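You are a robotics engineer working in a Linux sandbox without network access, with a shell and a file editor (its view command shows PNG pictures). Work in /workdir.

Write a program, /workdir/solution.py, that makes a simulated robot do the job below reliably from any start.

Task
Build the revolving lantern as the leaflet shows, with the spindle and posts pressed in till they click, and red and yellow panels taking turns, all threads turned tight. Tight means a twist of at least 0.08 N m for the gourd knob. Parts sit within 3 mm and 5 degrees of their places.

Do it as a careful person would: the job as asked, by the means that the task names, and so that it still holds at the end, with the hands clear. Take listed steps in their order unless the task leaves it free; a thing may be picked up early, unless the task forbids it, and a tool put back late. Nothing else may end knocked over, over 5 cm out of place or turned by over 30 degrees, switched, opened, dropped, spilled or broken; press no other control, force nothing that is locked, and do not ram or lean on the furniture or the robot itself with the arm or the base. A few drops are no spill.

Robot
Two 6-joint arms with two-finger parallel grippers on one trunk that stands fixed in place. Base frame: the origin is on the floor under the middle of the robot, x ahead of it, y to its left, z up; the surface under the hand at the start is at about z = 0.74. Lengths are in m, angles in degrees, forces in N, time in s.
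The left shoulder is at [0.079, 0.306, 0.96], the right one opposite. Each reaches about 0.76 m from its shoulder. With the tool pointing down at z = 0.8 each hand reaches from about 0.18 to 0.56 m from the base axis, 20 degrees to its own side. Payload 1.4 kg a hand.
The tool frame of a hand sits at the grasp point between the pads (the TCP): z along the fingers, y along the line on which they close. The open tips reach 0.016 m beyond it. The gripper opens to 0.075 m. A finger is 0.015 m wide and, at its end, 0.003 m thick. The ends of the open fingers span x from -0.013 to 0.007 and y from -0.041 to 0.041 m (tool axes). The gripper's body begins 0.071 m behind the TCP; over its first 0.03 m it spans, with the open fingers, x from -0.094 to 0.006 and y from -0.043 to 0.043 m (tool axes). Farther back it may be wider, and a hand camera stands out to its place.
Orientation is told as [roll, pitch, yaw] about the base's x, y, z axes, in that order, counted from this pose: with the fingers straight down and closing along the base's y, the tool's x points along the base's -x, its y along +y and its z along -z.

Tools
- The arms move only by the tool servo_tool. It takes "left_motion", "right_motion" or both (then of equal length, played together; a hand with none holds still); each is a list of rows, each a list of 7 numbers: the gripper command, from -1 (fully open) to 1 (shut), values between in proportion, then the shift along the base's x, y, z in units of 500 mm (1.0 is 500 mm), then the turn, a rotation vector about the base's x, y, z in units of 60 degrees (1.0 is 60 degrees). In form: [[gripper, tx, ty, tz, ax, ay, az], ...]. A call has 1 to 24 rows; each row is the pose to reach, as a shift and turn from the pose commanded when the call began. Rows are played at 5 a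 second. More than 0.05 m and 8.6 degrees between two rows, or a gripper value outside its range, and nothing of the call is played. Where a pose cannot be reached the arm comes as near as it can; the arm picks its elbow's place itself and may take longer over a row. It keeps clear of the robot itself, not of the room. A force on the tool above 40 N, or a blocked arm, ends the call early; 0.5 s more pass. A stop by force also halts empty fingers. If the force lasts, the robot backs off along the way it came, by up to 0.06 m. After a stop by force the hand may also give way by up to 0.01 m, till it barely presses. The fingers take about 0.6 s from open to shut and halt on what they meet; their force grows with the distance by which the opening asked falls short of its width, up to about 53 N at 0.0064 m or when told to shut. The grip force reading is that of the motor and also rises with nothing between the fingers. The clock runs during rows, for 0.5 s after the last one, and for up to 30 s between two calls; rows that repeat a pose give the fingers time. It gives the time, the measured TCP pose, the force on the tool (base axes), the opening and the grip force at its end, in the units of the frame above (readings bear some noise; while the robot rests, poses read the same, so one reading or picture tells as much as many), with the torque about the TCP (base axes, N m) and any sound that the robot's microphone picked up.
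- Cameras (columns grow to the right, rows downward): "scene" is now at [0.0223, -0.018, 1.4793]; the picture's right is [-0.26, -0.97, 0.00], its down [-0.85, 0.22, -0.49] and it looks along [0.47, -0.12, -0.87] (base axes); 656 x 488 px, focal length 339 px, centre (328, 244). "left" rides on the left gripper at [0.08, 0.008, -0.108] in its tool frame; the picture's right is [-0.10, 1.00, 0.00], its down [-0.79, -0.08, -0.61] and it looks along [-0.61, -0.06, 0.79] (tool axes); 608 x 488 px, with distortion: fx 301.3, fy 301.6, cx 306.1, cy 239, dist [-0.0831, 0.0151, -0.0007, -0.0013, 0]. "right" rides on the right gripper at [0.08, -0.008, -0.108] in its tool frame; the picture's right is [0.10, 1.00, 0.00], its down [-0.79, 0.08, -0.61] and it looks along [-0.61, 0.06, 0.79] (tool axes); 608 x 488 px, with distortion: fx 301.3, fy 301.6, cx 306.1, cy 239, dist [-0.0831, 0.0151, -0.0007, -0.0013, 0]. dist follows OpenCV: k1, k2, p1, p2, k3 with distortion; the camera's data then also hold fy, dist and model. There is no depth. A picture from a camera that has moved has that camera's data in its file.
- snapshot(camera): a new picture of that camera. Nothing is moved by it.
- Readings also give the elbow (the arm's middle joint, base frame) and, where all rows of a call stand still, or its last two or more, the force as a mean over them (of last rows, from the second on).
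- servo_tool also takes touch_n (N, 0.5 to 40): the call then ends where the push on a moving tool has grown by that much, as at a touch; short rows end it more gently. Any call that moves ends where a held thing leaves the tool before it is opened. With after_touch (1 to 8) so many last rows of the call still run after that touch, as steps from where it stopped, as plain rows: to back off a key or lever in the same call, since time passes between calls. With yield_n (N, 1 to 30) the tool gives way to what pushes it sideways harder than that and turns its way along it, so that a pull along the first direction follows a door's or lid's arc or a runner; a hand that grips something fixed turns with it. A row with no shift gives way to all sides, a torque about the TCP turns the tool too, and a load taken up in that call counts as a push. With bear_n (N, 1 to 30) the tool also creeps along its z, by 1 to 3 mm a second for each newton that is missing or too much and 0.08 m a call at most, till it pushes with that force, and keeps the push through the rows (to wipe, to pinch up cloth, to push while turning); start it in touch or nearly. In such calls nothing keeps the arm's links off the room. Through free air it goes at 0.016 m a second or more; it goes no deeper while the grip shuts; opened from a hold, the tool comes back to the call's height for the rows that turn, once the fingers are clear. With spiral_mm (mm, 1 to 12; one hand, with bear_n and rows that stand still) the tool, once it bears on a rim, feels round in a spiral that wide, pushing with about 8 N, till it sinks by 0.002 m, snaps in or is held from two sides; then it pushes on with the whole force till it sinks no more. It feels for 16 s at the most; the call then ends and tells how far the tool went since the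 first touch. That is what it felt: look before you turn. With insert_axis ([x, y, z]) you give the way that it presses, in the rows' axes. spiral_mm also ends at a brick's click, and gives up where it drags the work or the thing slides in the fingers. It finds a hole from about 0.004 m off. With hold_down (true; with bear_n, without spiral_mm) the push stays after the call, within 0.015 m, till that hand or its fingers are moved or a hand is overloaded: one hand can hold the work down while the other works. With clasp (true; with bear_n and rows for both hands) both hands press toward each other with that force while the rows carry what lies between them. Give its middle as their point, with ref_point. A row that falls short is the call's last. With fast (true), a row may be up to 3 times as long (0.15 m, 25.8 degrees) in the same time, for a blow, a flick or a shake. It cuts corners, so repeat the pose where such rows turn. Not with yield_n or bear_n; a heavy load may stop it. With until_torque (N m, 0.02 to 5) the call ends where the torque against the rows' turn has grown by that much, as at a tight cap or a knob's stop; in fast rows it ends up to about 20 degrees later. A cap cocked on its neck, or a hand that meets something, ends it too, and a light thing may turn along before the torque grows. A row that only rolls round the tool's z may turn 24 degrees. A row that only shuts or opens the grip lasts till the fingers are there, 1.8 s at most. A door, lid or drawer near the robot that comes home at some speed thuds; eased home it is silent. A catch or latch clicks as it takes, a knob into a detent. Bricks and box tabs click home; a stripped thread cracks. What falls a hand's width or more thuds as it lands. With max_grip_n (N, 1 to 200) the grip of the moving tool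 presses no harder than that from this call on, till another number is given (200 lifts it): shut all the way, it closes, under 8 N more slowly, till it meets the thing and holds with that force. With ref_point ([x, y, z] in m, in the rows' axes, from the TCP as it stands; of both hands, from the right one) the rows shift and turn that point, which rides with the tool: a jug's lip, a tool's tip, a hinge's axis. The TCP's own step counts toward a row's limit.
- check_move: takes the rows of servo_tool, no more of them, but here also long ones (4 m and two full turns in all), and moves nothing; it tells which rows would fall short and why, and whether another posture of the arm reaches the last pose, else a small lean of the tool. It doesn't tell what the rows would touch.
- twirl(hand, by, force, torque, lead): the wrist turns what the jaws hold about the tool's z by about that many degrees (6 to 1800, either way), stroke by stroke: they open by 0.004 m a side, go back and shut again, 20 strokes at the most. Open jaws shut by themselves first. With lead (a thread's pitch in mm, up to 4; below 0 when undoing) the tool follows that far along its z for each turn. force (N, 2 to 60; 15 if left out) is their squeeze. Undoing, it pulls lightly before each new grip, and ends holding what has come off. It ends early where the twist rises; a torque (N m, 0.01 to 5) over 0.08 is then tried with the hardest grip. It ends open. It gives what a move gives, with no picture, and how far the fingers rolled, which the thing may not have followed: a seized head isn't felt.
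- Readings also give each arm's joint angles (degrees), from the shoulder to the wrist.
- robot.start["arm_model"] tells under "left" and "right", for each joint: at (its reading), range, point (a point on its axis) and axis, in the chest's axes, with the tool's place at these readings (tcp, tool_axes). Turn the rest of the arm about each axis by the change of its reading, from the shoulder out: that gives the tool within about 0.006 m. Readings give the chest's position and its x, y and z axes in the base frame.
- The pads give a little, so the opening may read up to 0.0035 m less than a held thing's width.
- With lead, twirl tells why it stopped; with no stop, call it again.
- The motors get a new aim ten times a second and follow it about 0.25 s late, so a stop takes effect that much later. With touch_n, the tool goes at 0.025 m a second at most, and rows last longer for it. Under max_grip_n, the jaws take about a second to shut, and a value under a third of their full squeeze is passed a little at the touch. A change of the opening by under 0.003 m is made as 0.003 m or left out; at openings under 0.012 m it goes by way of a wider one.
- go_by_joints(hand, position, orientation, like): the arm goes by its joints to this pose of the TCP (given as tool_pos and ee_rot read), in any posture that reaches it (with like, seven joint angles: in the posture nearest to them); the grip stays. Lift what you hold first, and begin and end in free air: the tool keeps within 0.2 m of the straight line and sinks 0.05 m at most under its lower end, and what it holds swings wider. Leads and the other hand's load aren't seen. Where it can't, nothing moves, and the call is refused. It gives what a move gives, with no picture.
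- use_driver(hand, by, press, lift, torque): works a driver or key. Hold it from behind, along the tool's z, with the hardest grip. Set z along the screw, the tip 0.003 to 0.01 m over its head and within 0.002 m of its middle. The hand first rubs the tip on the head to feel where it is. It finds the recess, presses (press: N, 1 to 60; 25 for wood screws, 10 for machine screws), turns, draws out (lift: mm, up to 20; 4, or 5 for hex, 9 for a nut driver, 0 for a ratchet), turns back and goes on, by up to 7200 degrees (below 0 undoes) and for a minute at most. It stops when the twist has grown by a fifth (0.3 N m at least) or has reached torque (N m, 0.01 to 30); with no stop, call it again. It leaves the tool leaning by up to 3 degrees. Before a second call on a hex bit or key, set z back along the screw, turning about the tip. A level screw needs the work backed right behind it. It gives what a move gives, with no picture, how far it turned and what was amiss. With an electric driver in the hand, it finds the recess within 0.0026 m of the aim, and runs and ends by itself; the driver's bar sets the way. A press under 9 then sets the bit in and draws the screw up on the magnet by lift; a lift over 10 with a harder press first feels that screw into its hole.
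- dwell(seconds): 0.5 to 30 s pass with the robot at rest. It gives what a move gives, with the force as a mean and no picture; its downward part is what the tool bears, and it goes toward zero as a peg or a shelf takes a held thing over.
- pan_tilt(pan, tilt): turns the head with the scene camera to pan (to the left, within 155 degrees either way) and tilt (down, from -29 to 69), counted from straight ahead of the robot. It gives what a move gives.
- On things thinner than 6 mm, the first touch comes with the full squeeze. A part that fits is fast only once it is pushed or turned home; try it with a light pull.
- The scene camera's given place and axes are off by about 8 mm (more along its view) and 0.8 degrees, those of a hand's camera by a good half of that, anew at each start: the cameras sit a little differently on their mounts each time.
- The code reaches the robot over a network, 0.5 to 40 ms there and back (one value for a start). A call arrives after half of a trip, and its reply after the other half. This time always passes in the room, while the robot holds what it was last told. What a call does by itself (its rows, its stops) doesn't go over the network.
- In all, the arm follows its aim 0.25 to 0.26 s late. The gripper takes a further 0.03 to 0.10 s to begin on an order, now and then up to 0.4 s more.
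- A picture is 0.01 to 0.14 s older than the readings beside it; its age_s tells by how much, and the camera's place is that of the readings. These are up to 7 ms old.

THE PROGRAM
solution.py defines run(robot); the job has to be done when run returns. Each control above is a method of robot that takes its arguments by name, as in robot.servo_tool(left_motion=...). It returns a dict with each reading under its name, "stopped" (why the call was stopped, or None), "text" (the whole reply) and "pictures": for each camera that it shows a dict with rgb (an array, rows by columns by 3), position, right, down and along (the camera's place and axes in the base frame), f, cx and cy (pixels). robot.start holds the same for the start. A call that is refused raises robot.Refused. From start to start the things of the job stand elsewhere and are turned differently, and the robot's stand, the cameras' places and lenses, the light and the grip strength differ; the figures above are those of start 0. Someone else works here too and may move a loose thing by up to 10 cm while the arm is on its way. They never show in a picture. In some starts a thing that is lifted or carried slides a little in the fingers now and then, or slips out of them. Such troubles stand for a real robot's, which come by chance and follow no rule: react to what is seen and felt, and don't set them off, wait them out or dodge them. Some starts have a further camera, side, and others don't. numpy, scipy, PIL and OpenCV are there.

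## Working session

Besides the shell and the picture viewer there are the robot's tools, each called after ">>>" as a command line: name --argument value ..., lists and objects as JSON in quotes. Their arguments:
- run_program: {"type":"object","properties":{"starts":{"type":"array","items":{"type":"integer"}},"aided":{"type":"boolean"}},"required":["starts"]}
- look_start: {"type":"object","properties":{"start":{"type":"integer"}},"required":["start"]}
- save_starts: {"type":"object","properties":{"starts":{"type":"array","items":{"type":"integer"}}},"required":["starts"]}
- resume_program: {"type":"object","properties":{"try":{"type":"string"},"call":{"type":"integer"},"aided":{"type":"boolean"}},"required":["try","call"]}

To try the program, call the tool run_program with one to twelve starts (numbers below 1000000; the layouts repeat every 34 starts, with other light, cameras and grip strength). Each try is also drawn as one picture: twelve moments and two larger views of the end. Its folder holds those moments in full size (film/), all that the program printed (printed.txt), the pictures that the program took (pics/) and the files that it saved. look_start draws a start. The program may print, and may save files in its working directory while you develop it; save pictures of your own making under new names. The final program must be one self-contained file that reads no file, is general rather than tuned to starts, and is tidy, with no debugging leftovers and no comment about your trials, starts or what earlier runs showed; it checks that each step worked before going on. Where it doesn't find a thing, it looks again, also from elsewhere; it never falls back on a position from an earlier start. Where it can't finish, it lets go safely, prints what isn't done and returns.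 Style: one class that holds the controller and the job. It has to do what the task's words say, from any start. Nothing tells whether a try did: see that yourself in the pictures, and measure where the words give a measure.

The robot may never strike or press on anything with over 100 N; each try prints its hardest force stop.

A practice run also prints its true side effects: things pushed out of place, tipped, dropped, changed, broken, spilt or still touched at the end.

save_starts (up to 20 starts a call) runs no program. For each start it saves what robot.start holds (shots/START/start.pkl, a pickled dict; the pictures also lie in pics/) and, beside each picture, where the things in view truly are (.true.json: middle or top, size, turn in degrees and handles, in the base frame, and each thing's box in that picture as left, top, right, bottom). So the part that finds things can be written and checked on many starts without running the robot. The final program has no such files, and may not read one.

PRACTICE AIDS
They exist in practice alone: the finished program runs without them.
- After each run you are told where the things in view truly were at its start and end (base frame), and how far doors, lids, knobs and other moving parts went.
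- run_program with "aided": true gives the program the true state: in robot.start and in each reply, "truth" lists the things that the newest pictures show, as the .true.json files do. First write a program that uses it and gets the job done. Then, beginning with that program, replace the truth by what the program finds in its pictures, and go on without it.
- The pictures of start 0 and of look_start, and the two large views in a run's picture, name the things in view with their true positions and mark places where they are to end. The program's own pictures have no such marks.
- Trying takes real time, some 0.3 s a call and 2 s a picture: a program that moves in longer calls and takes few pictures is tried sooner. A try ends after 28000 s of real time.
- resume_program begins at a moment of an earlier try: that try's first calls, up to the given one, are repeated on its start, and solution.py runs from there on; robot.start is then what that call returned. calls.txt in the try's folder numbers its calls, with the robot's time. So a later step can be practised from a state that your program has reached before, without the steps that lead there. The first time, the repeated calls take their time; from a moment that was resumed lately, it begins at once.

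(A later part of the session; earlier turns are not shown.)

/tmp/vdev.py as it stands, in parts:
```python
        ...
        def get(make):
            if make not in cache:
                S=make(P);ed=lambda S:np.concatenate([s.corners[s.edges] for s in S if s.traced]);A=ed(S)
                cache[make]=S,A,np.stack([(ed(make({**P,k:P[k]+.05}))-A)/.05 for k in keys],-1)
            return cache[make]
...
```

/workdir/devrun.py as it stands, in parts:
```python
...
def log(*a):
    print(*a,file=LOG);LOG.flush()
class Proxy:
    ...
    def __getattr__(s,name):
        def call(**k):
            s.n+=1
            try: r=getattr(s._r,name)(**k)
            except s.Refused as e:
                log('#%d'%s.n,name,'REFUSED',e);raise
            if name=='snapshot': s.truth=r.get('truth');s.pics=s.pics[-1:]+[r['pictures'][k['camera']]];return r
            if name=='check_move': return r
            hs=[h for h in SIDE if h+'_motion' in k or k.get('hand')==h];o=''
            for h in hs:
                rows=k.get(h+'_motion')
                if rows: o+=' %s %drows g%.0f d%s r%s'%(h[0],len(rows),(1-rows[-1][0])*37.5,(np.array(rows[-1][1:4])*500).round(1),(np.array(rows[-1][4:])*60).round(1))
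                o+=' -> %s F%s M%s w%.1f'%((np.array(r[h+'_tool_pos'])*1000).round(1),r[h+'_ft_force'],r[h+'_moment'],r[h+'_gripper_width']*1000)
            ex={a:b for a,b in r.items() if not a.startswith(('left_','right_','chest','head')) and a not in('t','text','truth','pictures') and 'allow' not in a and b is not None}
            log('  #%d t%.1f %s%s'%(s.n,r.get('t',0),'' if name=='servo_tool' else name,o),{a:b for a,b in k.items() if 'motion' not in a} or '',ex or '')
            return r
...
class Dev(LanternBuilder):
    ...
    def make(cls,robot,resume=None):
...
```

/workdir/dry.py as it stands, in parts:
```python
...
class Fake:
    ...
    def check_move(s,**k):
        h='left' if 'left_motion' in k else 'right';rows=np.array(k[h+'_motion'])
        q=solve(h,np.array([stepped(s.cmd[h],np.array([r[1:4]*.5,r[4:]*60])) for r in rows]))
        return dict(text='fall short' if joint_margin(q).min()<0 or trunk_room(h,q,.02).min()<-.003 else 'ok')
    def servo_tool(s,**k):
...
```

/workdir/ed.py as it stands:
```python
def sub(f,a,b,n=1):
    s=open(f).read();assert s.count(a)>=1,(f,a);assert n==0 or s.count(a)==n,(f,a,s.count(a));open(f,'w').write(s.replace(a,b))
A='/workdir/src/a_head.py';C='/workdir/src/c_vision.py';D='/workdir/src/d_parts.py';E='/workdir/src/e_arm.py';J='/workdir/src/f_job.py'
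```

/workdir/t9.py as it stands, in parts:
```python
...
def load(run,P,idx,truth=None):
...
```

```bash
cd /workdir && grep -B34 -A14 -m1 TROUBLE runs/027_start328/log.txt | cut -c1-210
```

```text
  #135 t140.4  l 2rows g30 d[ 0.8  0.6 53.7] r[ 0.   0.2 -0. ] -> [ 333.3 -150.   960.1] F[-3.3, 4.0, -2.4] M[-0.04, -0.04, 0.05] w30.2  
LOOK #137 left 0.38s tool[ 0.02 -0.07  0.    0.03 -0.04  0.01]  all 0.56 base:0.75/423(0.2) crown:0.72/78(0.7) postrack:0.83/12(0.3) panelrack:0.54/235(1.4) knob:0.87/47(0.4) post1:0.74/208(0.3)
released post 1 [-0.2  -0.07 -0.28 -0.07  0.22  0.3 ] seen 0.74
=== MARK post 1 call 137 t 140.4
PLAN post 2 1 0.0s cost 0.8 left [524.08 211.56 872.85 -10.38 -18.15 -59.  ] [ 254.03 -109.18  885.42   -7.98  -18.92  -45.23]
PLAN post 2 1 0.0s cost 0.8 left [524.08 211.56 872.85 -10.38 -18.15 -59.  ] [ 254.03 -109.18  885.42   -7.98  -18.92  -45.23]
  #138 t143.4  l 10rows g30 d[186.3 342.2 -31.2] r[  4.    2.5 -13.7] -> [520.8 192.8 922.3] F[1.4, -0.8, -0.7] M[0.02, -0.05, 0.07] w30.2  
LOOK #139 left 0.23s tool[-0.06  1.45 -0.56  0.06  0.01 -0.16]  all 0.69 base:0.82/351(2.6) postrack:0.62/208(1.9) panelrack:0.69/29(1.6) post2:0.62/133(1.9)
  #140 t144.6  l 1rows g30 d[-4.  -1.1 -3.8] r[-0.2 -0.5  0.3] -> [515.8 191.2 918.7] F[5.0, -0.7, 0.4] M[-0.02, 0.03, -0.03] w30.2  
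  #141 t145.3  l 1rows g30 d[0.3 0.1 2.1] r[-0.1 -0.3 -0. ] -> [515.9 190.6 921.4] F[-5.3, 0.7, -1.6] M[0.0, -0.05, 0.01] w30.2  
  #142 t146.4  l 3rows g30 d[ -0.    0.3 -46.1] r[-0.1 -0.2  0.1] -> [517.2 191.1 880.6] F[1.1, -0.1, 1.6] M[0.03, 0.04, 0.02] w30.2  
LOOK #143 left 0.25s tool[ 0.14  0.19  0.16  0.05 -0.02  0.04]  all 0.68 base:0.76/338(0.5) crown:0.88/76(2.3) postrack:0.73/284(0.7) panelrack:0.83/23(0.3) post2:0.68/157(0.6)
  #144 t147.4  l 1rows g30 d[-0.5 -0.2 -7. ] r[ 0.2  0.7 -0.5] -> [516.5 191.4 873. ] F[-0.6, -0.3, 0.1] M[0.0, -0.01, 0.02] w30.2  
  #145 t148.3  l 1rows g0 d[0. 0. 0.] r[0. 0. 0.] -> [516.1 190.8 872.8] F[-2.2, 0.1, 0.2] M[0.03, -0.01, 0.02] w17.2  
  #146 t149.4  l 3rows g0 d[-0.2 -0.3 29.9] r[ 0.   0.1 -0. ] -> [514.9 191.9 894.5] F[5.5, -0.8, -0.5] M[0.03, -0.01, 0.06] w17.2  
  #147 t150.6  r 3rows g75 d[-45.4 -34.5  29.7] r[ 1.8  0.3 12.5] -> [ 205.  -380.5  930.4] F[0.2, 0.3, -0.1] M[0.0, 0.0, 0.0] w74.6  
  #148 t154.8  l 18rows g0 d[-270.3 -318.6   26.7] r[ 0.3 -0.1 13.8] -> [ 245.8 -127.3  929. ] F[-0.1, -0.7, -0.3] M[0.05, -0.02, 0.0] w17.2  
SLID post 2 [ 1.34  0.06  0.02  0.   -0.38 -0.02]
LOOK #150 left 0.52s tool[ 0.47 -0.23  0.17 -0.02  0.11  0.07] grip[ 0.68  0.04  1.14  0.03 -0.13 -0.03] all 0.58 base:0.68/506(2.1) crown:0.69/62(1.0) postrack:0.92/13(0.5) panelrack:0.53/194(1.6) knob:1.00/43
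  #151 t156.1  l 1rows g0 d[  0.5   1.6 -11.5] r[0.1 0.3 0.4] -> [ 246.  -125.7  916.9] F[1.1, -2.4, 0.3] M[0.05, 0.02, -0.01] w17.2  
LOOK #153 left 0.49s tool[-0.03 -0.02  0.18 -0.07  0.07 -0.05] grip[ 0.02 -0.03 -0.58 -0.01  0.16  0.01] all 0.60 base:0.74/530(0.3) crown:0.73/62(1.0) postrack:0.92/13(0.7) panelrack:0.51/194(1.4) knob:0.98/43
  #154 t157.3  l 1rows g0 d[ 0.1  0.3 -6.3] r[-0.2  0.2  0. ] -> [ 245.4 -125.7  910.7] F[-0.6, 0.7, 0.3] M[0.04, -0.03, 0.01] w17.2  
  #155 t158.6  l 4rows g0 d[  0.4   0.1 -13.5] r[-0.1  0.2  0. ] -> [ 246.  -125.9  896.7] F[-0.1, -0.7, 0.1] M[0.0, -0.03, 0.01] w17.2  
rel post 2 [-0.98 -0.55  3.85 -0.09  0.44 -0.01] seen 0.57
  #156 t159.6  l 2rows g0 d[-0.1 -0.1 -8.2] r[0. 0. 0.] -> [ 245.8 -125.8  893.6] F[-0.2, -0.8, 4.6] M[0.09, 0.0, 0.01] w17.2  
  #158 t160.9  l 4rows g0 d[-12.1  27.1 -36.3] r[ 8.1  3.7 -0.2] -> [ 245.3 -124.7  891.7] F[-1.0, 2.1, 10.4] M[-0.01, -0.03, 0.02] w17.2  
  #160 t161.8  l 2rows g0 d[ -4.5  10.  -14.3] r[ 2.7  1.2 -0. ] -> [ 244.9 -124.9  890.6] F[-0.3, 0.2, 16.8] M[0.05, 0.0, -0.01] w17.2  
  #162 t162.8  l 2rows g0 d[ -4.7  10.4 -12.8] r[ 2.7  1.2 -0. ] -> [ 245.  -124.1  890. ] F[0.3, 0.1, 20.1] M[-0.03, 0.01, 0.04] w17.2  
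  #164 t163.7  l 2rows g0 d[ -4.8  10.7 -11.6] r[ 2.7  1.2 -0. ] -> [ 243.7 -122.1  887.1] F[-2.0, 1.5, 23.3] M[-0.04, -0.22, 0.09] w17.2  
  #166 t164.6  l 2rows g0 d[ -5.1  11.4 -13.1] r[ 2.7  1.2 -0. ] -> [ 242.4 -120.6  882.1] F[0.6, -2.6, 27.2] M[0.23, -0.07, 0.03] w17.2  
  #168 t165.6  l 2rows g0 d[ -5.5  12.3 -14.3] r[ 2.7  1.2 -0. ] -> [ 242.2 -120.6  881.2] F[-0.2, -0.4, 34.0] M[0.11, -0.08, 0.01] w17.2  
  #170 t166.2  l 2rows g0 d[-5.2 11.7 -9.7] r[ 2.7  1.2 -0. ] -> [ 244.6 -125.8  891.9] F[0.6, -1.4, 3.1] M[0.01, 0.03, 0.04] w17.2  {'stopped': 'stopped in row 1 (left hand): the arm was blocked; the commanded
rel post 2 [-1.72 -1.06 -0.9  -0.54  0.21 -0.12] seen 0.57
  #171 t166.9  l 1rows g0 d[1.3 0.2 1. ] r[ 0.6 -0.1  0.1] -> [ 245.1 -126.   892. ] F[-1.6, 2.3, 1.1] M[-0.28, -0.17, 0.02] w17.2  {'stops so far': 1}
TROUBLE the post 2 does not click in ['mount', 'press']
=== MARK trouble call 171 t 166.9
  #172 t167.8  l 2rows g0 d[-0.3  0.2 34.2] r[-0.1  0.3 -0. ] -> [ 234.9 -115.8  903.6] F[0.5, -0.7, -6.2] M[-0.38, 0.32, 0.02] w17.2  {'stops so far': 1}
  #173 t168.8  l 2rows g0 d[-1.7  2.5 30.3] r[ 0.6  0.8 -0. ] -> [ 233.5 -118.   928.1] F[-0.9, 1.5, -7.6] M[-0.42, 0.33, -0.02] w17.2  {'stops so far': 1}
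  #174 t170.2  r 4rows g75 d[31.7 28.4 -3.2] r[-0.8  0.6 16.4] -> [ 235.  -351.2  927.4] F[-0.7, 0.4, 0.2] M[0.03, -0.03, 0.03] w74.6  {'stops so far': 1}
  #175 t171.1  l 2rows g0 d[12.4 -7.7 -6.1] r[-3.3 -4.7  0.4] -> [ 243.8 -124.4  914.8] F[0.7, -2.2, -6.7] M[-0.41, 0.4, -0.02] w17.2  {'stops so far': 1}
LOOK #177 left 0.46s tool[ 0.57 -0.3  -0.36  0.09  0.13 -0.01] grip[ 0.14 -0.04 -0.63  0.21 -1.54 -0.07] all 0.37 base:0.10/558(0.4) postrack:0.93/27(1.7) panelrack:0.55/186(3.7) knob:1.00/42(1.1) post2:0.60/21
FIND base False 0.9s seen 0.08/459 [319.92 -47.95 740.05  -0.01  -0.01 -16.34]
TROUBLE the base is not where it was ['mount', 'enter', 'confirm']
=== MARK trouble call 177 t 171.1
  #178 t176.8  l 19rows g0 d[-48.9 635.   81.2] r[-4.9 16.1 89.2] -> [ 208.4  508.  1012.7] F[0.2, 0.3, -6.8] M[-0.19, -0.34, 0.03] w17.4  {'stops so far': 1}
  #179 t180.8  r 17rows g75 d[ -46.8 -184.6   74.4] r[ -14.7   32.6 -113.4] -> [ 190.  -535.8 1001.4] F[0.4, 0.0, -0.5] M[0.04, 0.03, 0.02] w74.6  {'stops so far': 1}
FIND base False 0.5s seen 0.17/154 [319.92 -47.95 740.05  -0.01  -0.01 -16.34]
  #181 t184.4  r 12rows g75 d[ 131.4  374.5 -112.7] r[ 1.7  4.3 74.6] -> [ 320.1 -161.6  889.1] F[-0.2, -0.7, 0.6] M[0.04, 0.03, 0.03] w74.6  {'stops so far': 1}
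LOOK #182 right 0.17s tool[-0.24  0.03 -0.26 -0.11 -0.04  0.03]  all 0.60 crown:0.83/452(2.0) postrack:1.00/17(0.5) panelrack:0.70/150(1.3)
```

View /workdir/runs/027_start328/film.png

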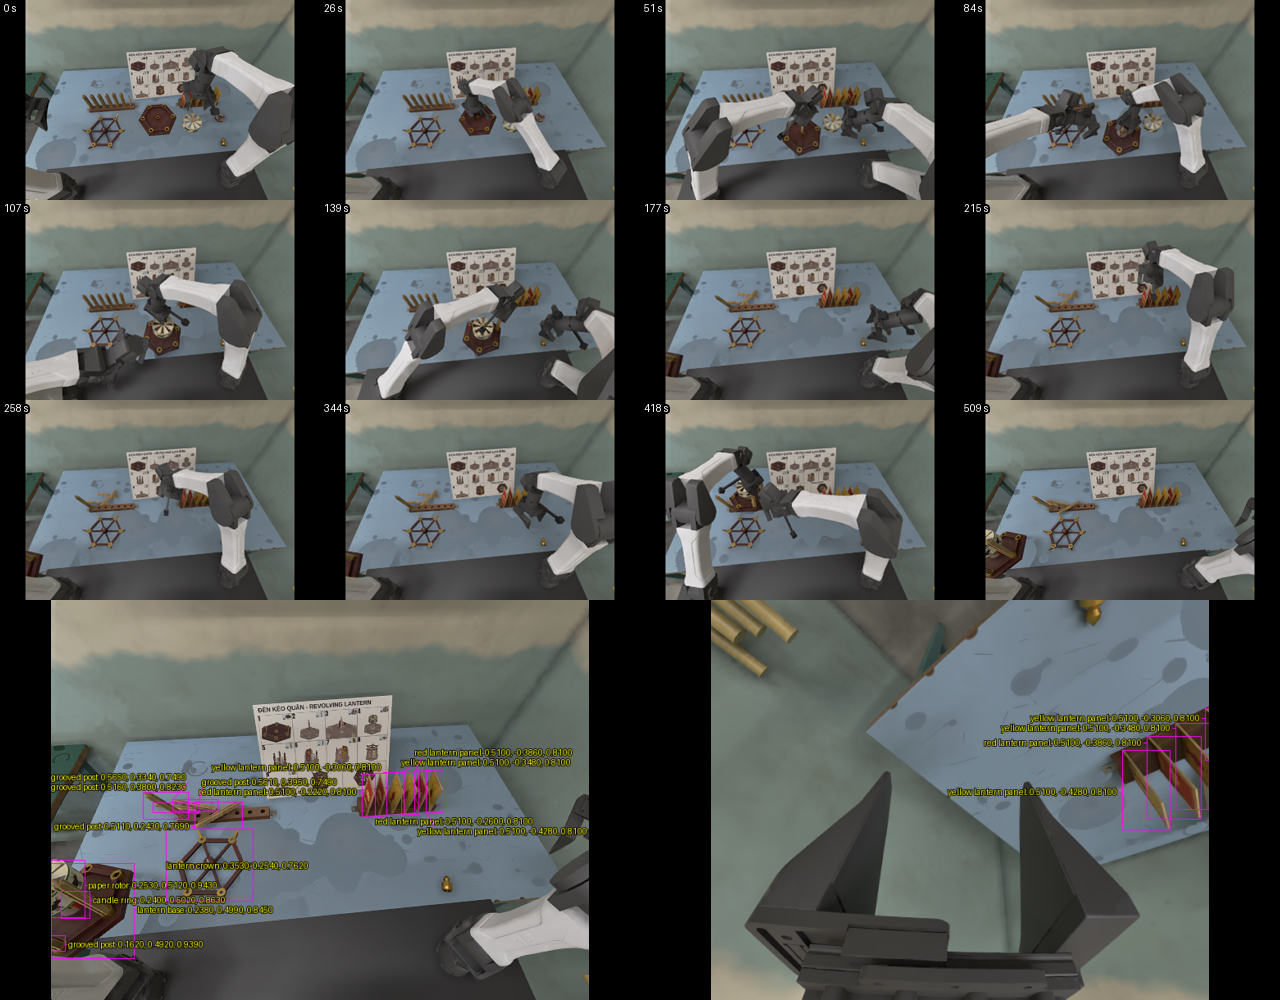

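```bash
cd /workdir && grep -E "^  #(15[5-9]|16[0-9]|17[0-3]) " runs/027_start328/log.txt | cut -c90-700; grep -n "heard" runs/027_start328/log.txt | cut -c1-250; sed -n 150,175p runs/027_start328/calls.txt | cut -c1-250
```

```text
] F[-0.1, -0.7, 0.1] M[0.0, -0.03, 0.01] w17.2  
 -0.8, 4.6] M[0.09, 0.0, 0.01] w17.2  
] F[-1.0, 2.1, 10.4] M[-0.01, -0.03, 0.02] w17.2  
] F[-0.3, 0.2, 16.8] M[0.05, 0.0, -0.01] w17.2  
] F[0.3, 0.1, 20.1] M[-0.03, 0.01, 0.04] w17.2  
] F[-2.0, 1.5, 23.3] M[-0.04, -0.22, 0.09] w17.2  
] F[0.6, -2.6, 27.2] M[0.23, -0.07, 0.03] w17.2  
] F[-0.2, -0.4, 34.0] M[0.11, -0.08, 0.01] w17.2  
[0.6, -1.4, 3.1] M[0.01, 0.03, 0.04] w17.2  {'stopped': 'stopped in row 1 (left hand): the arm was blocked; the commanded pose is now the measured one', 'stops so far': 1, 'stopped in row 1 (left hand)': 'the arm was blocked; the commanded pose is now the measured one'}
.6, 2.3, 1.1] M[-0.28, -0.17, 0.02] w17.2  {'stops so far': 1}
[0.5, -0.7, -6.2] M[-0.38, 0.32, 0.02] w17.2  {'stops so far': 1}
[-0.9, 1.5, -7.6] M[-0.42, 0.33, -0.02] w17.2  {'stops so far': 1}
64:  #53 t59.3  l 2rows g0 d[ -7.2  10.5 -13. ] r[ 2.6  1.8 -0. ] -> [306.7 -62.4 870. ] F[-1.0, -0.4, 16.5] M[-0.01, -0.12, -0.05] w3.8  {'heard': 'snap'}
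151:  #132 t136.9  l 5rows g0 d[-18.7  30.  -49.8] r[ 9.3  5.8 -0.2] -> [ 331.8 -149.5  896.6] F[-0.1, -2.5, 11.4] M[0.07, -0.13, 0.03] w17.2  {'heard': 'snap'}
150 154.9 s snapshot
151 156.1 s servo_tool
152 156.1 s snapshot
153 156.1 s snapshot
154 157.3 s servo_tool
155 158.6 s servo_tool
156 159.6 s servo_tool
157 159.6 s check_move
158 160.9 s servo_tool
159 160.9 s check_move
160 161.8 s servo_tool
161 161.8 s check_move
162 162.8 s servo_tool
163 162.8 s check_move
164 163.7 s servo_tool
165 163.7 s check_move
166 164.6 s servo_tool
167 164.6 s check_move
168 165.6 s servo_tool
169 165.6 s check_move
170 166.2 s servo_tool
171 166.9 s servo_tool
172 167.8 s servo_tool
173 168.8 s servo_tool
174 170.2 s servo_tool
175 171.1 s servo_tool
```

```bash
cd /workdir && cat > t50.py <<'EOF'
import glob,re
for f in sorted(glob.glob('runs/02[4-9]*/log.txt')+glob.glob('runs/03*/log.txt')):
    L=open(f).read().split('\n');o=[]
    for k,l in enumerate(L):
        if "'snap'" in l:
            F=eval(re.search(r'F(\[.*?\])',l).group(1));o.append('%s%.0f'%(l.split()[2],F[2]))
    print(f[5:17],' '.join(o))
EOF
python3 t50.py
```

```text
024_start205 l2 l14 l15 l21 l7 l18 l24
024_start213 l20 l14 l20 l12 l19 l23 l22
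024_start216 l16 r16 l20 r22 l14 l14 l19
024_start228 l2 l15 l15 l15 l24 l24 l9
025_start240 
025_start241 l4 l19 l13 l8 l16 l22 l15
025_start242 
025_start244 l13 r18 l11 l22 l20 l14 l14
025_start245 l21 l10 l19 l15 l13 l16 l17
025_start248 l20 l16 l11 l13 l16 l24 l19
025_start252 l16 l12 l11 l20 l21 l16 l10
025_start255 l10 l19 l16 l2 l22 l23 l16
025_start259 l-0 l20 l20 l18 l12
025_start261 l21 l19 l14 l0 l17 l9 l11
025_start264 l11 l16 l13 l2 l23 l14 l17
025_start270 l16 r17 l17 l17 l16 l20 l7
026_start0/l 
027_start308 l18 l18 l15 l19 l14 l10 l20
027_start310 l14 r16 l20 l15 l19 l16 l16
027_start317 l11 l15 l17 l22 l15 l23 l11
027_start319 l17 l18 l16 l16 l22 l16 l22
027_start321 l20 r24 l16 l10 l18 l20 l20
027_start322 l16 l15 l16 l20 l19 l19 l17
027_start324 l16 l13 l15 l23 l17 l18 l24
027_start325 l2 r13 l22 r16 l21 l15 l18
027_start326 l22 l2 l19 l22 l16 l12 l2
027_start327 l23 l20 l11 l19 l19 l16 l16
027_start328 l16 l11
027_start331 l15 l16 l16 l14 l17 l21 l16
```

```bash
cd /workdir && ls runs/027_start328 | grep -v "^p[ro]" | head -20; python3 - <<'EOF'
from ed import *
sub('/workdir/devrun.py',"""            if name=='snapshot': s.truth""","""            if name in('snapshot','check_move') and (r.get('heard') or 'heard' in r['text']): log('  #%d %s HEARD'%(s.n,name),r.get('heard'),r['text'][:300])
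            if name=='snapshot': s.truth""")
EOF
cat > solution.py <<'EOF'
exec(open('/workdir/devrun.py').read())
@guarded
def run(robot):
    b=Dev.make(robot,'027_start328/mark_trouble_171.pkl');arm=b.arms['left'];b.robot.n=155
    log(robot.start.get('text'))
    rows=[(2,[-.1,-.1,-8.2],[0,0,0]),(4,[-12.1,27.1,-36.3],[8.1,3.7,-.2]),(2,[-4.5,10,-14.3],[2.7,1.2,0]),(2,[-4.7,10.4,-12.8],[2.7,1.2,0]),(2,[-4.8,10.7,-11.6],[2.7,1.2,0]),(2,[-5.1,11.4,-13.1],[2.7,1.2,0]),(2,[-5.5,12.3,-14.3],[2.7,1.2,0]),(2,[-5.2,11.7,-9.7],[2.7,1.2,0])]
    for j,(n,d,r) in enumerate(rows):
        R=[[1,*(np.array(d)/500*f),*(np.array(r)/60*f)] for f in ([1,1] if j==0 else np.arange(1,n+1)/n)]
        if j: c=b.robot.check_move(left_motion=R);log(list(c),c['text'])
        x=b.robot.servo_tool(left_motion=R);log([ (t['name'],t.get('middle')) for t in x['truth'] if 'post' in t['name'] and t['middle'][0]<.3 or 'base' in t['name']] if x.get('truth') else list(x))
        b.robot.snapshot(camera='right')
EOF
```

```text
calls.txt
film
film.png
log.txt
mark_clear_site_010.pkl
mark_lay_down_403.pkl
mark_post_1_137.pkl
mark_post_2_296.pkl
mark_put_back_396.pkl
mark_ring_084.pkl
mark_rotor_109.pkl
mark_spindle_058.pkl
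mark_survey_010.pkl
mark_trouble_171.pkl
mark_trouble_177.pkl
mark_trouble_206.pkl
mark_trouble_236.pkl
mark_trouble_266.pkl
mark_trouble_296.pkl
mark_trouble_345.pkl
```

>>> resume_program --try "027_start328" --call 155 --aided true

```text
start 328: the program ran to its end; ended at 160 s after 1 calls; force stops 0; side effects: lantern post is still touched; picture: runs/028_start328/film.png
truly, at the start (base frame, m): lantern base middle [0.41, -0.05, 0.756], turned -90.0 degrees; candle ring middle [0.387, -0.434, 0.756], turned 110.0 degrees; paper rotor middle [0.36, -0.248, 0.778], turned -107.0 degrees; red lantern panel middle [0.51, -0.222, 0.81], turned 0.0 degrees; yellow lantern panel middle [0.51, -0.306, 0.81], turned 0.0 degrees; red lantern panel middle [0.51, -0.26, 0.81], turned 0.0 degrees; yellow lantern panel middle [0.51, -0.348, 0.81], turned 0.0 degrees; red lantern panel middle [0.51, -0.386, 0.81], turned 0.0 degrees; yellow lantern panel middle [0.51, -0.428, 0.81], turned 0.0 degrees; lantern crown middle [0.361, 0.258, 0.762], turned -95.0 degrees; lantern spindle middle [0.515, 0.11, 0.806], turned -90.0 degrees; grooved post middle [0.515, 0.35, 0.824], turned -90.0 degrees; grooved post middle [0.515, 0.31, 0.824], turned -90.0 degrees; grooved post middle [0.515, 0.27, 0.824], turned -90.0 degrees; grooved post middle [0.515, 0.23, 0.824], turned -90.0 degrees; grooved post middle [0.515, 0.19, 0.824], turned -90.0 degrees
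truly, at the end (base frame, m): lantern base middle [0.308, -0.066, 0.756], turned -76.0 degrees; candle ring middle [0.309, -0.066, 0.775], turned 119.0 degrees; paper rotor middle [0.309, -0.066, 0.857], turned -77.0 degrees; red lantern panel middle [0.51, -0.222, 0.81], turned 0.0 degrees; yellow lantern panel middle [0.51, -0.306, 0.81], turned 0.0 degrees; red lantern panel middle [0.51, -0.26, 0.81], turned 0.0 degrees; yellow lantern panel middle [0.51, -0.348, 0.81], turned 0.0 degrees; red lantern panel middle [0.51, -0.386, 0.81], turned 0.0 degrees; yellow lantern panel middle [0.51, -0.428, 0.81], turned 0.0 degrees; lantern crown middle [0.361, 0.258, 0.762], turned -95.0 degrees; lantern spindle middle [0.308, -0.066, 0.822], turned -136.0 degrees; grooved post middle [0.515, 0.35, 0.824], turned -90.0 degrees; grooved post middle [0.515, 0.31, 0.824], turned -90.0 degrees; grooved post middle [0.515, 0.27, 0.824], turned -90.0 degrees; grooved post middle [0.515, 0.23, 0.824], turned -90.0 degrees; grooved post middle [0.244, -0.129, 0.838], turned -76.0 degrees
' in t['name']] if x.get('truth') else list(x))
                                                                                                                         ~^^^^^^^^^^
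KeyError: 'middle'
```

```bash
cd /workdir && cat solution.py | head -5; head -c 1500 runs/028_start328/log.txt; ls shots/0/pics; python3 -c "
import json,glob
d=json.load(open(glob.glob('/workdir/shots/0/pics/*scene.true.json')[0]));print(str(d)[:700])"
```

```text
exec(open('/workdir/devrun.py').read())
@guarded
def run(robot):
    b=Dev.make(robot,'027_start328/mark_trouble_171.pkl');arm=b.arms['left'];b.robot.n=155
    log(robot.start.get('text'))
t: 158.6
left_tool_pos: [0.2461, -0.1259, 0.8968]
left_ee_rot: [-1.0, -19.5, -48.1]
left_ft_force: [0.4, -0.7, -0.4]
left_moment: [0.02, -0.04, 0.02]
left_gripper_width: 0.0172
left_gripper_force: 60.4
left_joint angles: [66.6, 36.4, 0.0, 75.1, 49.6, 95.2, 17.5]
left_elbow: [0.13, 0.138, 1.1722]
right_tool_pos: [0.2051, -0.3807, 0.9307]
right_ee_rot: [3.0, -38.1, 54.4]
right_ft_force: [1.0, 0.6, -1.5]
right_moment: [0.03, 0.0, -0.04]
right_gripper_width: 0.0746
right_gripper_force: 0.1
right_joint angles: [-51.4, -14.4, 0.0, 131.0, 79.0, 54.6, -111.8]
right_elbow: [0.0319, -0.264, 1.2158]
left joints allow a turn about the tool's z of: [140.0, -100.0]
chest position: [-0.0001, -0.0001, 0.9599]
chest axes: [[1.0, 0.0, 0.0], [0.0, 1.0, 0.0], [0.0, 0.0, 1.0]]
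head pan, tilt: [-5.4, 54.2]
  #156 t159.6  l 2rows g0 d[-0.1 -0.1 -8.2] r[0. 0. 0.] -> [ 246.2 -125.8  893.4] F[0.9, -2.4, 4.8] M[0.09, 0.06, 0.02] w17.2  
Traceback (most recent call last):
  File "<string>", line 81, in run
  File "solution.py", line 10, in run
    x=b.robot.servo_tool(left_motion=R);log([ (t['name'],t.get('middle')) for t in x['truth'] if 'post' in t['name'] and t['middle'][0]<.3 or 'base' in t['name']] if x.get('truth') else list(x))
                                                                                                                         ~^^^^^^^^^^
KeyError: 'middle'

000_left.json
000_left.png
000_left.true.json
000_right.json
000_right.png
000_right.true.json
000_scene.json
000_scene.png
000_scene.true.json
{'time_s': 0.0, 'things': [{'name': 'lantern base', 'centre': [0.41, -0.15, 0.756], 'size': [0.232, 0.201, 0.033], 'yaw': -90.0, 'tilt': 0, 'foot_top_z': [0.74, 0.773], 'box': [294, 208, 384, 289]}, {'name': 'candle ring', 'centre': [0.417, -0.639, 0.756], 'size': [0.056, 0.056, 0.032], 'yaw': -79.0, 'tilt': 0, 'foot_top_z': [0.74, 0.772], 'box': [502, 193, 526, 215]}, {'name': 'paper rotor', 'centre': [0.289, -0.392, 0.778], 'size': [0.104, 0.104, 0.077], 'yaw': -13.0, 'tilt': 0, 'foot_top_z': [0.74, 0.817], 'box': [427, 240, 478, 289]}, {'name': 'red lantern panel', 'centre': [0.51, -0.322, 0.81], 'size': [0.078, 0.003, 0.124], 'yaw': 0.0, 'tilt': 2, 'foot_top_z': [0.748, 0.872], 'box': [3
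```

```bash
cd /workdir && sed -i "s/t.get('middle')/t['centre'],t['foot_top_z'],t['tilt']/; s/t\['middle'\]/t['centre']/" solution.py && sed -i "s/^    log(robot.start.get('text'))//" solution.py && cat solution.py
```

```text
exec(open('/workdir/devrun.py').read())
@guarded
def run(robot):
    b=Dev.make(robot,'027_start328/mark_trouble_171.pkl');arm=b.arms['left'];b.robot.n=155

    rows=[(2,[-.1,-.1,-8.2],[0,0,0]),(4,[-12.1,27.1,-36.3],[8.1,3.7,-.2]),(2,[-4.5,10,-14.3],[2.7,1.2,0]),(2,[-4.7,10.4,-12.8],[2.7,1.2,0]),(2,[-4.8,10.7,-11.6],[2.7,1.2,0]),(2,[-5.1,11.4,-13.1],[2.7,1.2,0]),(2,[-5.5,12.3,-14.3],[2.7,1.2,0]),(2,[-5.2,11.7,-9.7],[2.7,1.2,0])]
    for j,(n,d,r) in enumerate(rows):
        R=[[1,*(np.array(d)/500*f),*(np.array(r)/60*f)] for f in ([1,1] if j==0 else np.arange(1,n+1)/n)]
        if j: c=b.robot.check_move(left_motion=R);log(list(c),c['text'])
        x=b.robot.servo_tool(left_motion=R);log([ (t['name'],t['centre'],t['foot_top_z'],t['tilt']) for t in x['truth'] if 'post' in t['name'] and t['centre'][0]<.3 or 'base' in t['name']] if x.get('truth') else list(x))
        b.robot.snapshot(camera='right')
```

>>> resume_program --try "027_start328" --call 155 --aided true

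```text
start 328: the program ran to its end; ended at 167 s after 23 calls; force stops 0; side effects: lantern post is still touched; picture: runs/029_start328/film.png
truly, at the start (base frame, m): lantern base middle [0.41, -0.05, 0.756], turned -90.0 degrees; candle ring middle [0.387, -0.434, 0.756], turned 110.0 degrees; paper rotor middle [0.36, -0.248, 0.778], turned -107.0 degrees; red lantern panel middle [0.51, -0.222, 0.81], turned 0.0 degrees; yellow lantern panel middle [0.51, -0.306, 0.81], turned 0.0 degrees; red lantern panel middle [0.51, -0.26, 0.81], turned 0.0 degrees; yellow lantern panel middle [0.51, -0.348, 0.81], turned 0.0 degrees; red lantern panel middle [0.51, -0.386, 0.81], turned 0.0 degrees; yellow lantern panel middle [0.51, -0.428, 0.81], turned 0.0 degrees; lantern crown middle [0.361, 0.258, 0.762], turned -95.0 degrees; lantern spindle middle [0.515, 0.11, 0.806], turned -90.0 degrees; grooved post middle [0.515, 0.35, 0.824], turned -90.0 degrees; grooved post middle [0.515, 0.31, 0.824], turned -90.0 degrees; grooved post middle [0.515, 0.27, 0.824], turned -90.0 degrees; grooved post middle [0.515, 0.23, 0.824], turned -90.0 degrees; grooved post middle [0.515, 0.19, 0.824], turned -90.0 degrees
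truly, at the end (base frame, m): lantern base middle [0.308, -0.066, 0.756], turned -76.0 degrees; candle ring middle [0.309, -0.066, 0.775], turned 119.0 degrees; paper rotor middle [0.309, -0.066, 0.857], turned -77.0 degrees; red lantern panel middle [0.51, -0.222, 0.81], turned 0.0 degrees; yellow lantern panel middle [0.51, -0.306, 0.81], turned 0.0 degrees; red lantern panel middle [0.51, -0.26, 0.81], turned 0.0 degrees; yellow lantern panel middle [0.51, -0.348, 0.81], turned 0.0 degrees; red lantern panel middle [0.51, -0.386, 0.81], turned 0.0 degrees; yellow lantern panel middle [0.51, -0.428, 0.81], turned 0.0 degrees; lantern crown middle [0.361, 0.258, 0.762], turned -95.0 degrees; lantern spindle middle [0.308, -0.066, 0.822], turned -136.0 degrees; grooved post middle [0.515, 0.35, 0.824], turned -90.0 degrees; grooved post middle [0.515, 0.31, 0.824], turned -90.0 degrees; grooved post middle [0.515, 0.27, 0.824], turned -90.0 degrees; grooved post middle [0.515, 0.23, 0.824], turned -90.0 degrees; grooved post middle [0.244, -0.129, 0.837], turned -76.0 degrees
```

```bash
cd /workdir && cut -c1-330 runs/029_start328/log.txt
```

```text
  #156 t159.6  l 2rows g0 d[-0.1 -0.1 -8.2] r[0. 0. 0.] -> [ 246.5 -125.5  893.4] F[0.5, -3.6, 5.1] M[0.17, 0.02, 0.07] w17.2  
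[('lantern base', [0.308, -0.066, 0.756], [0.74, 0.773], 0), ('grooved post', [0.244, -0.129, 0.838], [0.76, 0.916], 0)]
['stopped', 'text', 'every row is in reach', 'truth', 'pictures'] every row is in reach
  #159 t160.9  l 4rows g0 d[-12.1  27.1 -36.3] r[ 8.1  3.7 -0.2] -> [ 245.3 -124.8  891.7] F[0.5, 0.3, 11.6] M[0.0, -0.01, -0.03] w17.2  
[('lantern base', [0.308, -0.066, 0.756], [0.74, 0.773], 0), ('grooved post', [0.244, -0.129, 0.838], [0.76, 0.916], 0)]
['stopped', 'text', 'every row is in reach', 'truth', 'pictures'] every row is in reach
  #162 t162.1  l 2rows g0 d[ -4.5  10.  -14.3] r[2.7 1.2 0. ] -> [ 245.4 -124.4  890.7] F[-2.1, 2.7, 16.1] M[-0.01, -0.06, 0.01] w17.2  
[('lantern base', [0.308, -0.066, 0.756], [0.74, 0.773], 0), ('grooved post', [0.244, -0.129, 0.838], [0.76, 0.916], 0)]
['stopped', 'text', 'every row is in reach', 'truth', 'pictures'] every row is in reach
  #165 t163.0  l 2rows g0 d[ -4.7  10.4 -12.8] r[2.7 1.2 0. ] -> [ 244.5 -124.2  889.2] F[0.0, 1.0, 19.8] M[0.04, -0.08, -0.02] w17.2  {'heard': 'snap'}
[('lantern base', [0.308, -0.066, 0.756], [0.74, 0.773], 0), ('grooved post', [0.244, -0.129, 0.837], [0.759, 0.915], 0)]
['stopped', 'text', 'every row is in reach', 'truth', 'pictures'] every row is in reach
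  #168 t164.0  l 2rows g0 d[ -4.8  10.7 -11.6] r[2.7 1.2 0. ] -> [ 242.3 -122.6  886.9] F[-1.4, 1.8, 22.8] M[-0.07, -0.17, 0.03] w17.2  
[('lantern base', [0.308, -0.066, 0.756], [0.74, 0.773], 0), ('grooved post', [0.244, -0.129, 0.837], [0.759, 0.915], 0)]
['stopped', 'text', 'every row is in reach', 'truth', 'pictures'] every row is in reach
  #171 t165.0  l 2rows g0 d[ -5.1  11.4 -13.1] r[2.7 1.2 0. ] -> [ 242.3 -121.   881.9] F[-1.2, 1.1, 24.8] M[-0.15, -0.14, -0.1] w17.2  
[('lantern base', [0.308, -0.066, 0.756], [0.74, 0.773], 0), ('grooved post', [0.244, -0.129, 0.837], [0.759, 0.915], 0)]
['stopped', 'text', 'every row is in reach', 'truth', 'pictures'] every row is in reach
  #174 t166.4  l 2rows g0 d[ -5.5  12.3 -14.3] r[2.7 1.2 0. ] -> [ 244.8 -125.8  891.7] F[0.9, -1.2, 3.0] M[0.12, -0.08, 0.05] w17.2  {'stopped': 'stopped in row 2 (left hand): the arm was blocked; the commanded pose is now the measured one', 'stops so far': 1, 'stopped in row 2 (left hand)': 'the arm was blocked; the commanded 
[('lantern base', [0.308, -0.066, 0.756], [0.74, 0.773], 0), ('grooved post', [0.244, -0.129, 0.837], [0.759, 0.915], 0)]
['stopped', 'text', 'every row is in reach', 'truth', 'pictures'] every row is in reach
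  #177 t167.4  l 2rows g0 d[-5.2 11.7 -9.7] r[2.7 1.2 0. ] -> [ 245.4 -124.9  891.3] F[-1.9, 0.9, 3.1] M[0.31, 0.0, 0.14] w17.2  {'stops so far': 1}
[('lantern base', [0.308, -0.066, 0.756], [0.74, 0.773], 0), ('grooved post', [0.244, -0.129, 0.837], [0.759, 0.915], 0)]
```

```bash
cd /workdir && for r in 027_start326 027_start325 025_start261; do echo == $r; grep -B3 -A1 -E "F\[[^,]*,[^,]*, -?[0-4]\.[0-9]\].*'snap'" runs/$r/log.txt | cut -c1-175; done
```

```text
== 027_start326
  #149 t163.3  l 1rows g0 d[0.8 1.1 0.7] r[0.1 0.1 0.1] -> [ 344.7 -139.6  905.7] F[-0.2, -0.2, -1.3] M[0.0, -0.01, -0.03] w17.2  
  #150 t164.6  l 4rows g0 d[ -0.   -0.3 -12. ] r[-0.1 -0.  -0.1] -> [ 345.6 -140.3  897.1] F[-0.7, 0.5, 0.8] M[0.02, -0.01, -0.01] w17.2  
rel post 1 [ 0.46  1.2   7.32  0.11 -0.1   0.12] seen 0.64
  #151 t165.6  l 2rows g0 d[-0.1 -0.2 -8.2] r[ 0. -0. -0.] -> [ 345.1 -140.4  890.3] F[-0.5, -0.1, 1.8] M[-0.07, -0.13, 0.02] w17.2  {'heard': 'snap'}
rel post 1 [ 0.43  0.6   0.51  0.03 -0.04  0.12] seen 0.64
--
  #301 t292.3  l 1rows g0 d[-0.2 -0.4  0.5] r[-0.1 -0.3 -0. ] -> [304.6  34.5 905.6] F[1.0, -1.0, -0.9] M[-0.01, 0.01, -0.03] w17.2  
  #302 t293.6  l 4rows g0 d[ -0.7   0.2 -12.1] r[-0.  -0.1 -0.1] -> [303.7  35.5 896.9] F[0.1, -0.5, 1.7] M[0.01, 0.01, 0.0] w17.2  
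rel post 6 [-0.23  0.24  7.5  -0.08 -0.14  0.07] seen 0.53
  #303 t294.6  l 2rows g0 d[-0.1 -0.1 -8.2] r[-0. -0.  0.] -> [303.8  35.6 889.6] F[0.7, 0.3, 1.8] M[-0.31, 0.07, 0.0] w17.2  {'heard': 'snap'}
rel post 6 [-0.26  0.74  0.16  0.02 -0.14  0.1 ] seen 0.53
== 027_start325
  #46 t56.3  l 1rows g0 d[ 0.3  0.9 -0.7] r[-0.   0.2  0. ] -> [ 312.5 -100.5  892. ] F[-1.1, 2.0, -0.4] M[-0.03, 0.01, -0.01] w3.4  
  #47 t57.6  l 4rows g0 d[ -0.    0.  -11.8] r[-0.1 -0.  -0.1] -> [ 311.4 -101.   882.9] F[0.1, 0.7, 2.0] M[0.05, 0.04, -0.02] w3.4  
rel spindle [-0.06 -0.98  8.12  0.12  0.02  0.11] seen 0.68
  #48 t58.5  l 2rows g0 d[-0.1 -0.  -9.7] r[-0. -0.  0.] -> [ 312.3 -100.5  874.4] F[0.4, 0.5, 2.1] M[-0.04, 0.04, -0.01] w3.4  {'heard': 'snap'}
rel spindle [-0.11  0.12 -0.35  0.12  0.02  0.2 ] seen 0.68
== 025_start261
  #254 t264.9  l 1rows g0 d[ 0.2 -0.5  1.4] r[-0.1 -0.   0.1] -> [414.4 -89.5 902.4] F[-1.2, 1.5, -0.1] M[0.0, -0.02, 0.0] w17.2  
  #255 t266.2  l 4rows g0 d[ -0.2  -0.1 -12.6] r[-0.1 -0.1 -0.1] -> [414.6 -90.6 891.9] F[0.1, -2.2, 0.8] M[0.01, 0.05, 0.01] w17.2  
rel post 3 [ 1.43  0.65  6.19  0.02 -0.28  0.21] seen 0.78
  #256 t267.1  l 2rows g0 d[-0.1 -0.1 -8.2] r[ 0.  0. -0.] -> [414.6 -90.5 885. ] F[-2.7, 1.9, 0.1] M[0.15, 0.11, 0.01] w17.2  {'heard': 'snap'}
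rel post 3 [ 1.38  0.92 -0.67  0.12 -0.33  0.21] seen 0.78
```

```bash
cd /workdir && grep -B14 -A3 -m1 TROUBLE runs/027_start331/log.txt | cut -c1-200; grep "FIND knob" runs/027_start331/log.txt; echo; grep -B12 -A22 -m1 TROUBLE runs/027_start310/log.txt | cut -c1-220
```

```text
  #469 t451.0  l 1rows g56 d[0. 0. 0.] r[0. 0. 0.] -> [321.5 -30.2 926. ] F[0.5, -0.6, 0.5] M[0.05, 0.01, -0.01] w55.9  
  #470 t452.0  l 2rows g56 d[ 0.6  0.7 49.8] r[-0.5 -0.2 -0.1] -> [321.3 -30.3 972.6] F[-0.5, 1.1, -1.3] M[-0.03, -0.07, 0.01] w55.9  
LOOK #472 left 0.57s tool[-0.29 -0.01  0.07  0.04 -0.03 -0.02]  all 0.68 base:0.52/174(0.5) crown:0.70/1720(1.0) panelrack:0.95/41(1.0)
released crown [-0.01 -0.83  0.75  0.07  0.09 -0.21] seen 0.70
=== MARK crown call 472 t 452.0
  #473 t456.3  l 16rows g56 d[-115.1  544.9   27.5] r[ 0.5 13.4 89.8] -> [ 208.   515.8 1003.1] F[0.9, 1.2, -0.1] M[0.04, -0.02, -0.02] w55.9  
  #474 t460.1  r 16rows g75 d[ -85.7 -326.     5.1] r[ -15.5   38.6 -109.3] -> [ 199.  -522.4 1001.7] F[-0.9, 0.6, 0.4] M[-0.03, -0.02, 0.0] w75.0  
FIND knob True 1.3s seen 0.94/18 [ 637.27 -216.75  754.    -71.82   67.61   71.82]
  #476 t464.5  r 12rows g75 d[ 355.8  252.3 -131.4] r[-15.4 -27.3  26.6] -> [ 554.  -271.3  870.8] F[-6.3, -0.5, -0.9] M[-0.04, -0.01, -0.02] w75.0  
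LOOK #477 right 0.12s tool[ 0.17  0.29  0.07 -0.02  0.01  0.02]  all 0.92 panelrack:0.90/141(2.2) knob:0.98/55(0.9)
FIND knob True 1.2s seen 0.96/68 [ 637.72 -217.48  754.    -77.29   63.73   77.29]
PLAN knob 1 0.0s cost inf
PLAN knob 36 0.1s cost 3.3 right [ 633.82 -197.4   759.85  -29.56  -35.84  -75.03] [ 361.1  -301.91  763.16   19.35   33.51  -57.82]
PLAN knob 1 0.0s cost inf
TROUBLE no hand can bring the knob to its place ['screw_knob', 'start_knob', 'stand_knob', 'prepare']
=== MARK trouble call 477 t 464.5
  #478 t467.7  r 6rows g75 d[-10.   74.7 -19.7] r[ 1.6 16.5 29.6] -> [ 543.8 -196.9  852.9] F[-2.2, -0.1, -0.3] M[0.02, 0.0, 0.02] w75.0  
LOOK #479 right 0.13s tool[ 0.18 -0.42 -0.3   0.02  0.01  0.02]  all 0.91 panelrack:0.90/196(2.6) knob:0.95/43(2.9)
FIND knob False 1.1s seen 1.00/15 [0. 0. 0. 0. 0. 0.]
FIND knob True 1.3s seen 0.94/18 [ 637.27 -216.75  754.    -71.82   67.61   71.82]
FIND knob True 1.2s seen 0.96/68 [ 637.72 -217.48  754.    -77.29   63.73   77.29]
FIND knob True 1.3s seen 1.00/49 [ 639.04 -214.84  754.    -77.01   63.94   77.01]
FIND knob True 1.3s seen 0.95/57 [ 640.21 -216.04  754.    -76.69   64.18   76.69]
FIND knob True 1.3s seen 0.94/53 [ 641.26 -213.45  754.    -78.21   63.05   78.21]
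FIND knob True 1.3s seen 0.96/57 [ 641.07 -215.78  754.    -76.54   64.29   76.54]
FIND knob True 1.3s seen 0.88/52 [ 640.43 -216.03  754.    -77.17   63.83   77.17]

  #384 t366.8  r 1rows g0 d[ 0.7 -0.3 -3.6] r[ 0.1  0.1 -0. ] -> [ 248.4   17.3 1029.1] F[-0.1, 0.8, 0.1] M[-0.02, 0.02, -0.02] w2.0  
  #385 t367.5  r 1rows g0 d[ 0.1 -0.8 -1. ] r[ 0.1  0.1 -0.1] -> [ 248.2   16.6 1028. ] F[1.0, 1.0, -0.2] M[0.01, 0.02, 0.01] w2.0  
  #386 t368.2  r 1rows g0 d[ 0.3 -0.2 -0.1] r[-0.1 -0.2 -0. ] -> [ 248.5   15.5 1028.2] F[0.7, 1.0, 0.2] M[-0.04, -0.03, -0.01] w2.0  
  #387 t368.9  r 1rows g0 d[ 0.   0.6 -0.3] r[-0.1 -0.2  0. ] -> [ 248.5   15.6 1028.2] F[0.5, 0.4, 0.1] M[0.01, -0.01, -0.02] w2.0  
  #388 t370.3  r 4rows g0 d[ -0.1   0.8 -13.3] r[0.1 0.1 0.1] -> [ 248.7   16.6 1013.4] F[0.0, 3.1, 1.4] M[-0.06, 0.06, 0.0] w2.0  
rel panel 2 [  0.26  -0.45 117.58  -0.03   0.03  -0.1 ] seen 0.86
  #389 t372.6  r 9rows g0 d[  -1.6    1.8 -123.5] r[ 0.  -0.1  0.1] -> [246.2  19.1 895.8] F[0.5, -0.5, 4.0] M[-0.19, 0.14, 0.05] w2.0  
rel panel 2 [ 0.81  1.14  0.37  0.1  -0.3  -0.13] seen 0.86
  #390 t373.5  r 1rows g22 d[0. 0. 0.] r[0. 0. 0.] -> [246.   19.  894.1] F[-0.3, 0.6, 0.5] M[0.0, 0.02, 0.02] w22.0  
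  #391 t374.6  r 2rows g22 d[-0.2  0.1 42.9] r[ 0.3 -0.1 -0.2] -> [245.   17.3 932.5] F[2.4, 3.9, 0.9] M[-0.1, -0.03, -0.01] w22.0  
LOOK #393 right 0.57s tool[ 0.08 -0.24 -0.4   0.08  0.08 -0.06]  all 0.79 base:0.87/315(0.7) crown:0.92/559(1.1) postrack:0.98/136(1.0) panelrack:0.80/15(0.7) panel2:0.76/141(4.2)
released panel 2 [-1.91 -2.66 -3.3   1.38 -1.34  0.41] seen 0.76
TROUBLE the panel 2 does not seem to sit right ['mount']
=== MARK trouble call 393 t 374.6
  #394 t379.4  r 18rows g22 d[ -63.9 -564.2   73.8] r[ -4.   18.  -88.3] -> [ 184.  -546.1 1006.9] F[2.2, -1.8, 1.7] M[0.02, 0.05, -0.05] w22.0  
  #395 t381.6  l 8rows g75 d[ -9.7 -85.  -73.2] r[30.7 15.4 35.5] -> [256.5  82.6 938.1] F[-0.5, -0.3, -0.6] M[0.01, 0.03, -0.01] w75.1  
LOOK #396 left 0.30s tool[ 0.1   0.11  0.07 -0.01  0.   -0.04]  all 0.85 base:0.84/286(0.8) crown:0.92/310(1.0) postrack:1.00/242(0.8) panelrack:0.91/22(1.1) panel2:0.87/134(1.7)
=== MARK panel 2 call 396 t 381.6
PLAN panel 3 1 0.0s cost 4.1 right [ 467.57 -356.85  854.42    1.83  -40.02   -0.21] [339.44  21.73 878.51  -5.71 -39.8  -15.48]
PLAN panel 3 1 0.0s cost 4.1 right [ 467.57 -356.85  854.42    1.83  -40.02   -0.21] [339.44  21.73 878.51  -5.71 -39.8  -15.48]
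  #397 t384.5  r 10rows g22 d[276.1 186.2 -99.9] r[ -9.4 -30.2  44.7] -> [ 456.7 -360.4  909.3] F[-0.5, 0.4, 0.5] M[0.01, 0.01, 0.0] w22.0  
LOOK #398 right 0.19s tool[ 0.13 -0.02 -0.11  0.05  0.02 -0.05]  all 0.84 panelrack:0.92/102(1.5) panel3:0.76/75(1.5)
  #399 t385.4  r 1rows g22 d[ 2.6  0.  -7.2] r[ 0.1  0.1 -0.3] -> [ 458.3 -359.7  900.6] F[-0.5, -0.9, 1.0] M[-0.02, 0.02, 0.01] w22.0  
  #400 t386.1  r 1rows g22 d[ 1.7 -0.5  0.2] r[-0.1 -0.3 -0.2] -> [ 460.7 -360.4  901.4] F[-0.2, 0.1, 0.3] M[0.03, 0.01, 0.01] w22.0  
  #401 t387.0  r 2rows g22 d[ -0.6   0.2 -31.4] r[-0.   0.2  0.2] -> [ 461.  -360.5  871.5] F[-2.0, 0.0, 0.8] M[0.03, 0.02, 0.03] w22.0  
LOOK #402 right 0.19s tool[-0.1   0.07 -0.2   0.04  0.03 -0.04]  all 0.85 panelrack:0.90/175(0.9) panel3:0.86/125(1.0)
  #403 t388.0  r 1rows g22 d[-0.5 -0.3 -4.5] r[-0.2  0.2 -0.3] -> [ 460.5 -359.9  867.3] F[0.0, 0.3, 1.1] M[-0.02, 0.02, 0.0] w22.0  
  #404 t388.9  r 1rows g0 d[0. 0. 0.] r[0. 0. 0.] -> [ 460.4 -360.1  866.3] F[-0.2, 0.1, 0.9] M[0.0, 0.01, 0.02] w2.0  
  #405 t390.0  r 3rows g0 d[ 0.2 -0.1 34.1] r[-0.1 -0.  -0.5] -> [ 459.4 -358.   895.5] F[-0.7, -0.6, -0.5] M[-0.02, -0.02, 0.07] w2.0  
  #406 t392.0  l 7rows g75 d[ 18.8 163.   68.5] r[-25.7 -22.   -8.1] -> [ 276.9  243.3 1008.4] F[0.4, -0.1, -1.4] M[-0.05, 0.02, -0.02] w75.1  
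  #407 t395.6  r 15rows g0 d[-135.9  394.7  143. ] r[  3.9   2.6 -16. ] -> [ 324.8   35.9 1045.1] F[2.2, 3.0, 1.6] M[-0.03, 0.06, 0.04] w2.0  
LOOK #409 right 0.51s tool[-0.34  0.11  0.12  0.11 -0.09  0.01] grip[-0.53  0.1   0.36  0.22  0.06  0.31] all 0.82 base:0.78/246(0.8) crown:0.42/33(1.0) postrack:0.99/237(0.3) panelrack:0.91/101(0.2) panel3:0.88/208(1.0)
  #410 t396.8  r 1rows g0 d[ -1.1  -0.  -12.8] r[-0.   0.1  0.5] -> [ 324.7   35.1 1028.1] F[1.8, 4.3, 2.6] M[-0.04, -0.01, 0.0] w2.0  
  #411 t397.6  r 1rows g0 d[-1.2  0.8  1.2] r[ 0.3 -0.1  0.3] -> [ 325.1   35.3 1029.9] F[1.2, 4.9, 2.2] M[-0.03, 0.02, 0.0] w2.0  
  #412 t398.3  r 1rows g0 d[-1.6  0.7 -6.2] r[0.1 0.1 0.1] -> [ 322.7   37.1 1024.3] F[1.1, 0.7, 0.6] M[-0.06, 0.0, 0.02] w2.0  
```

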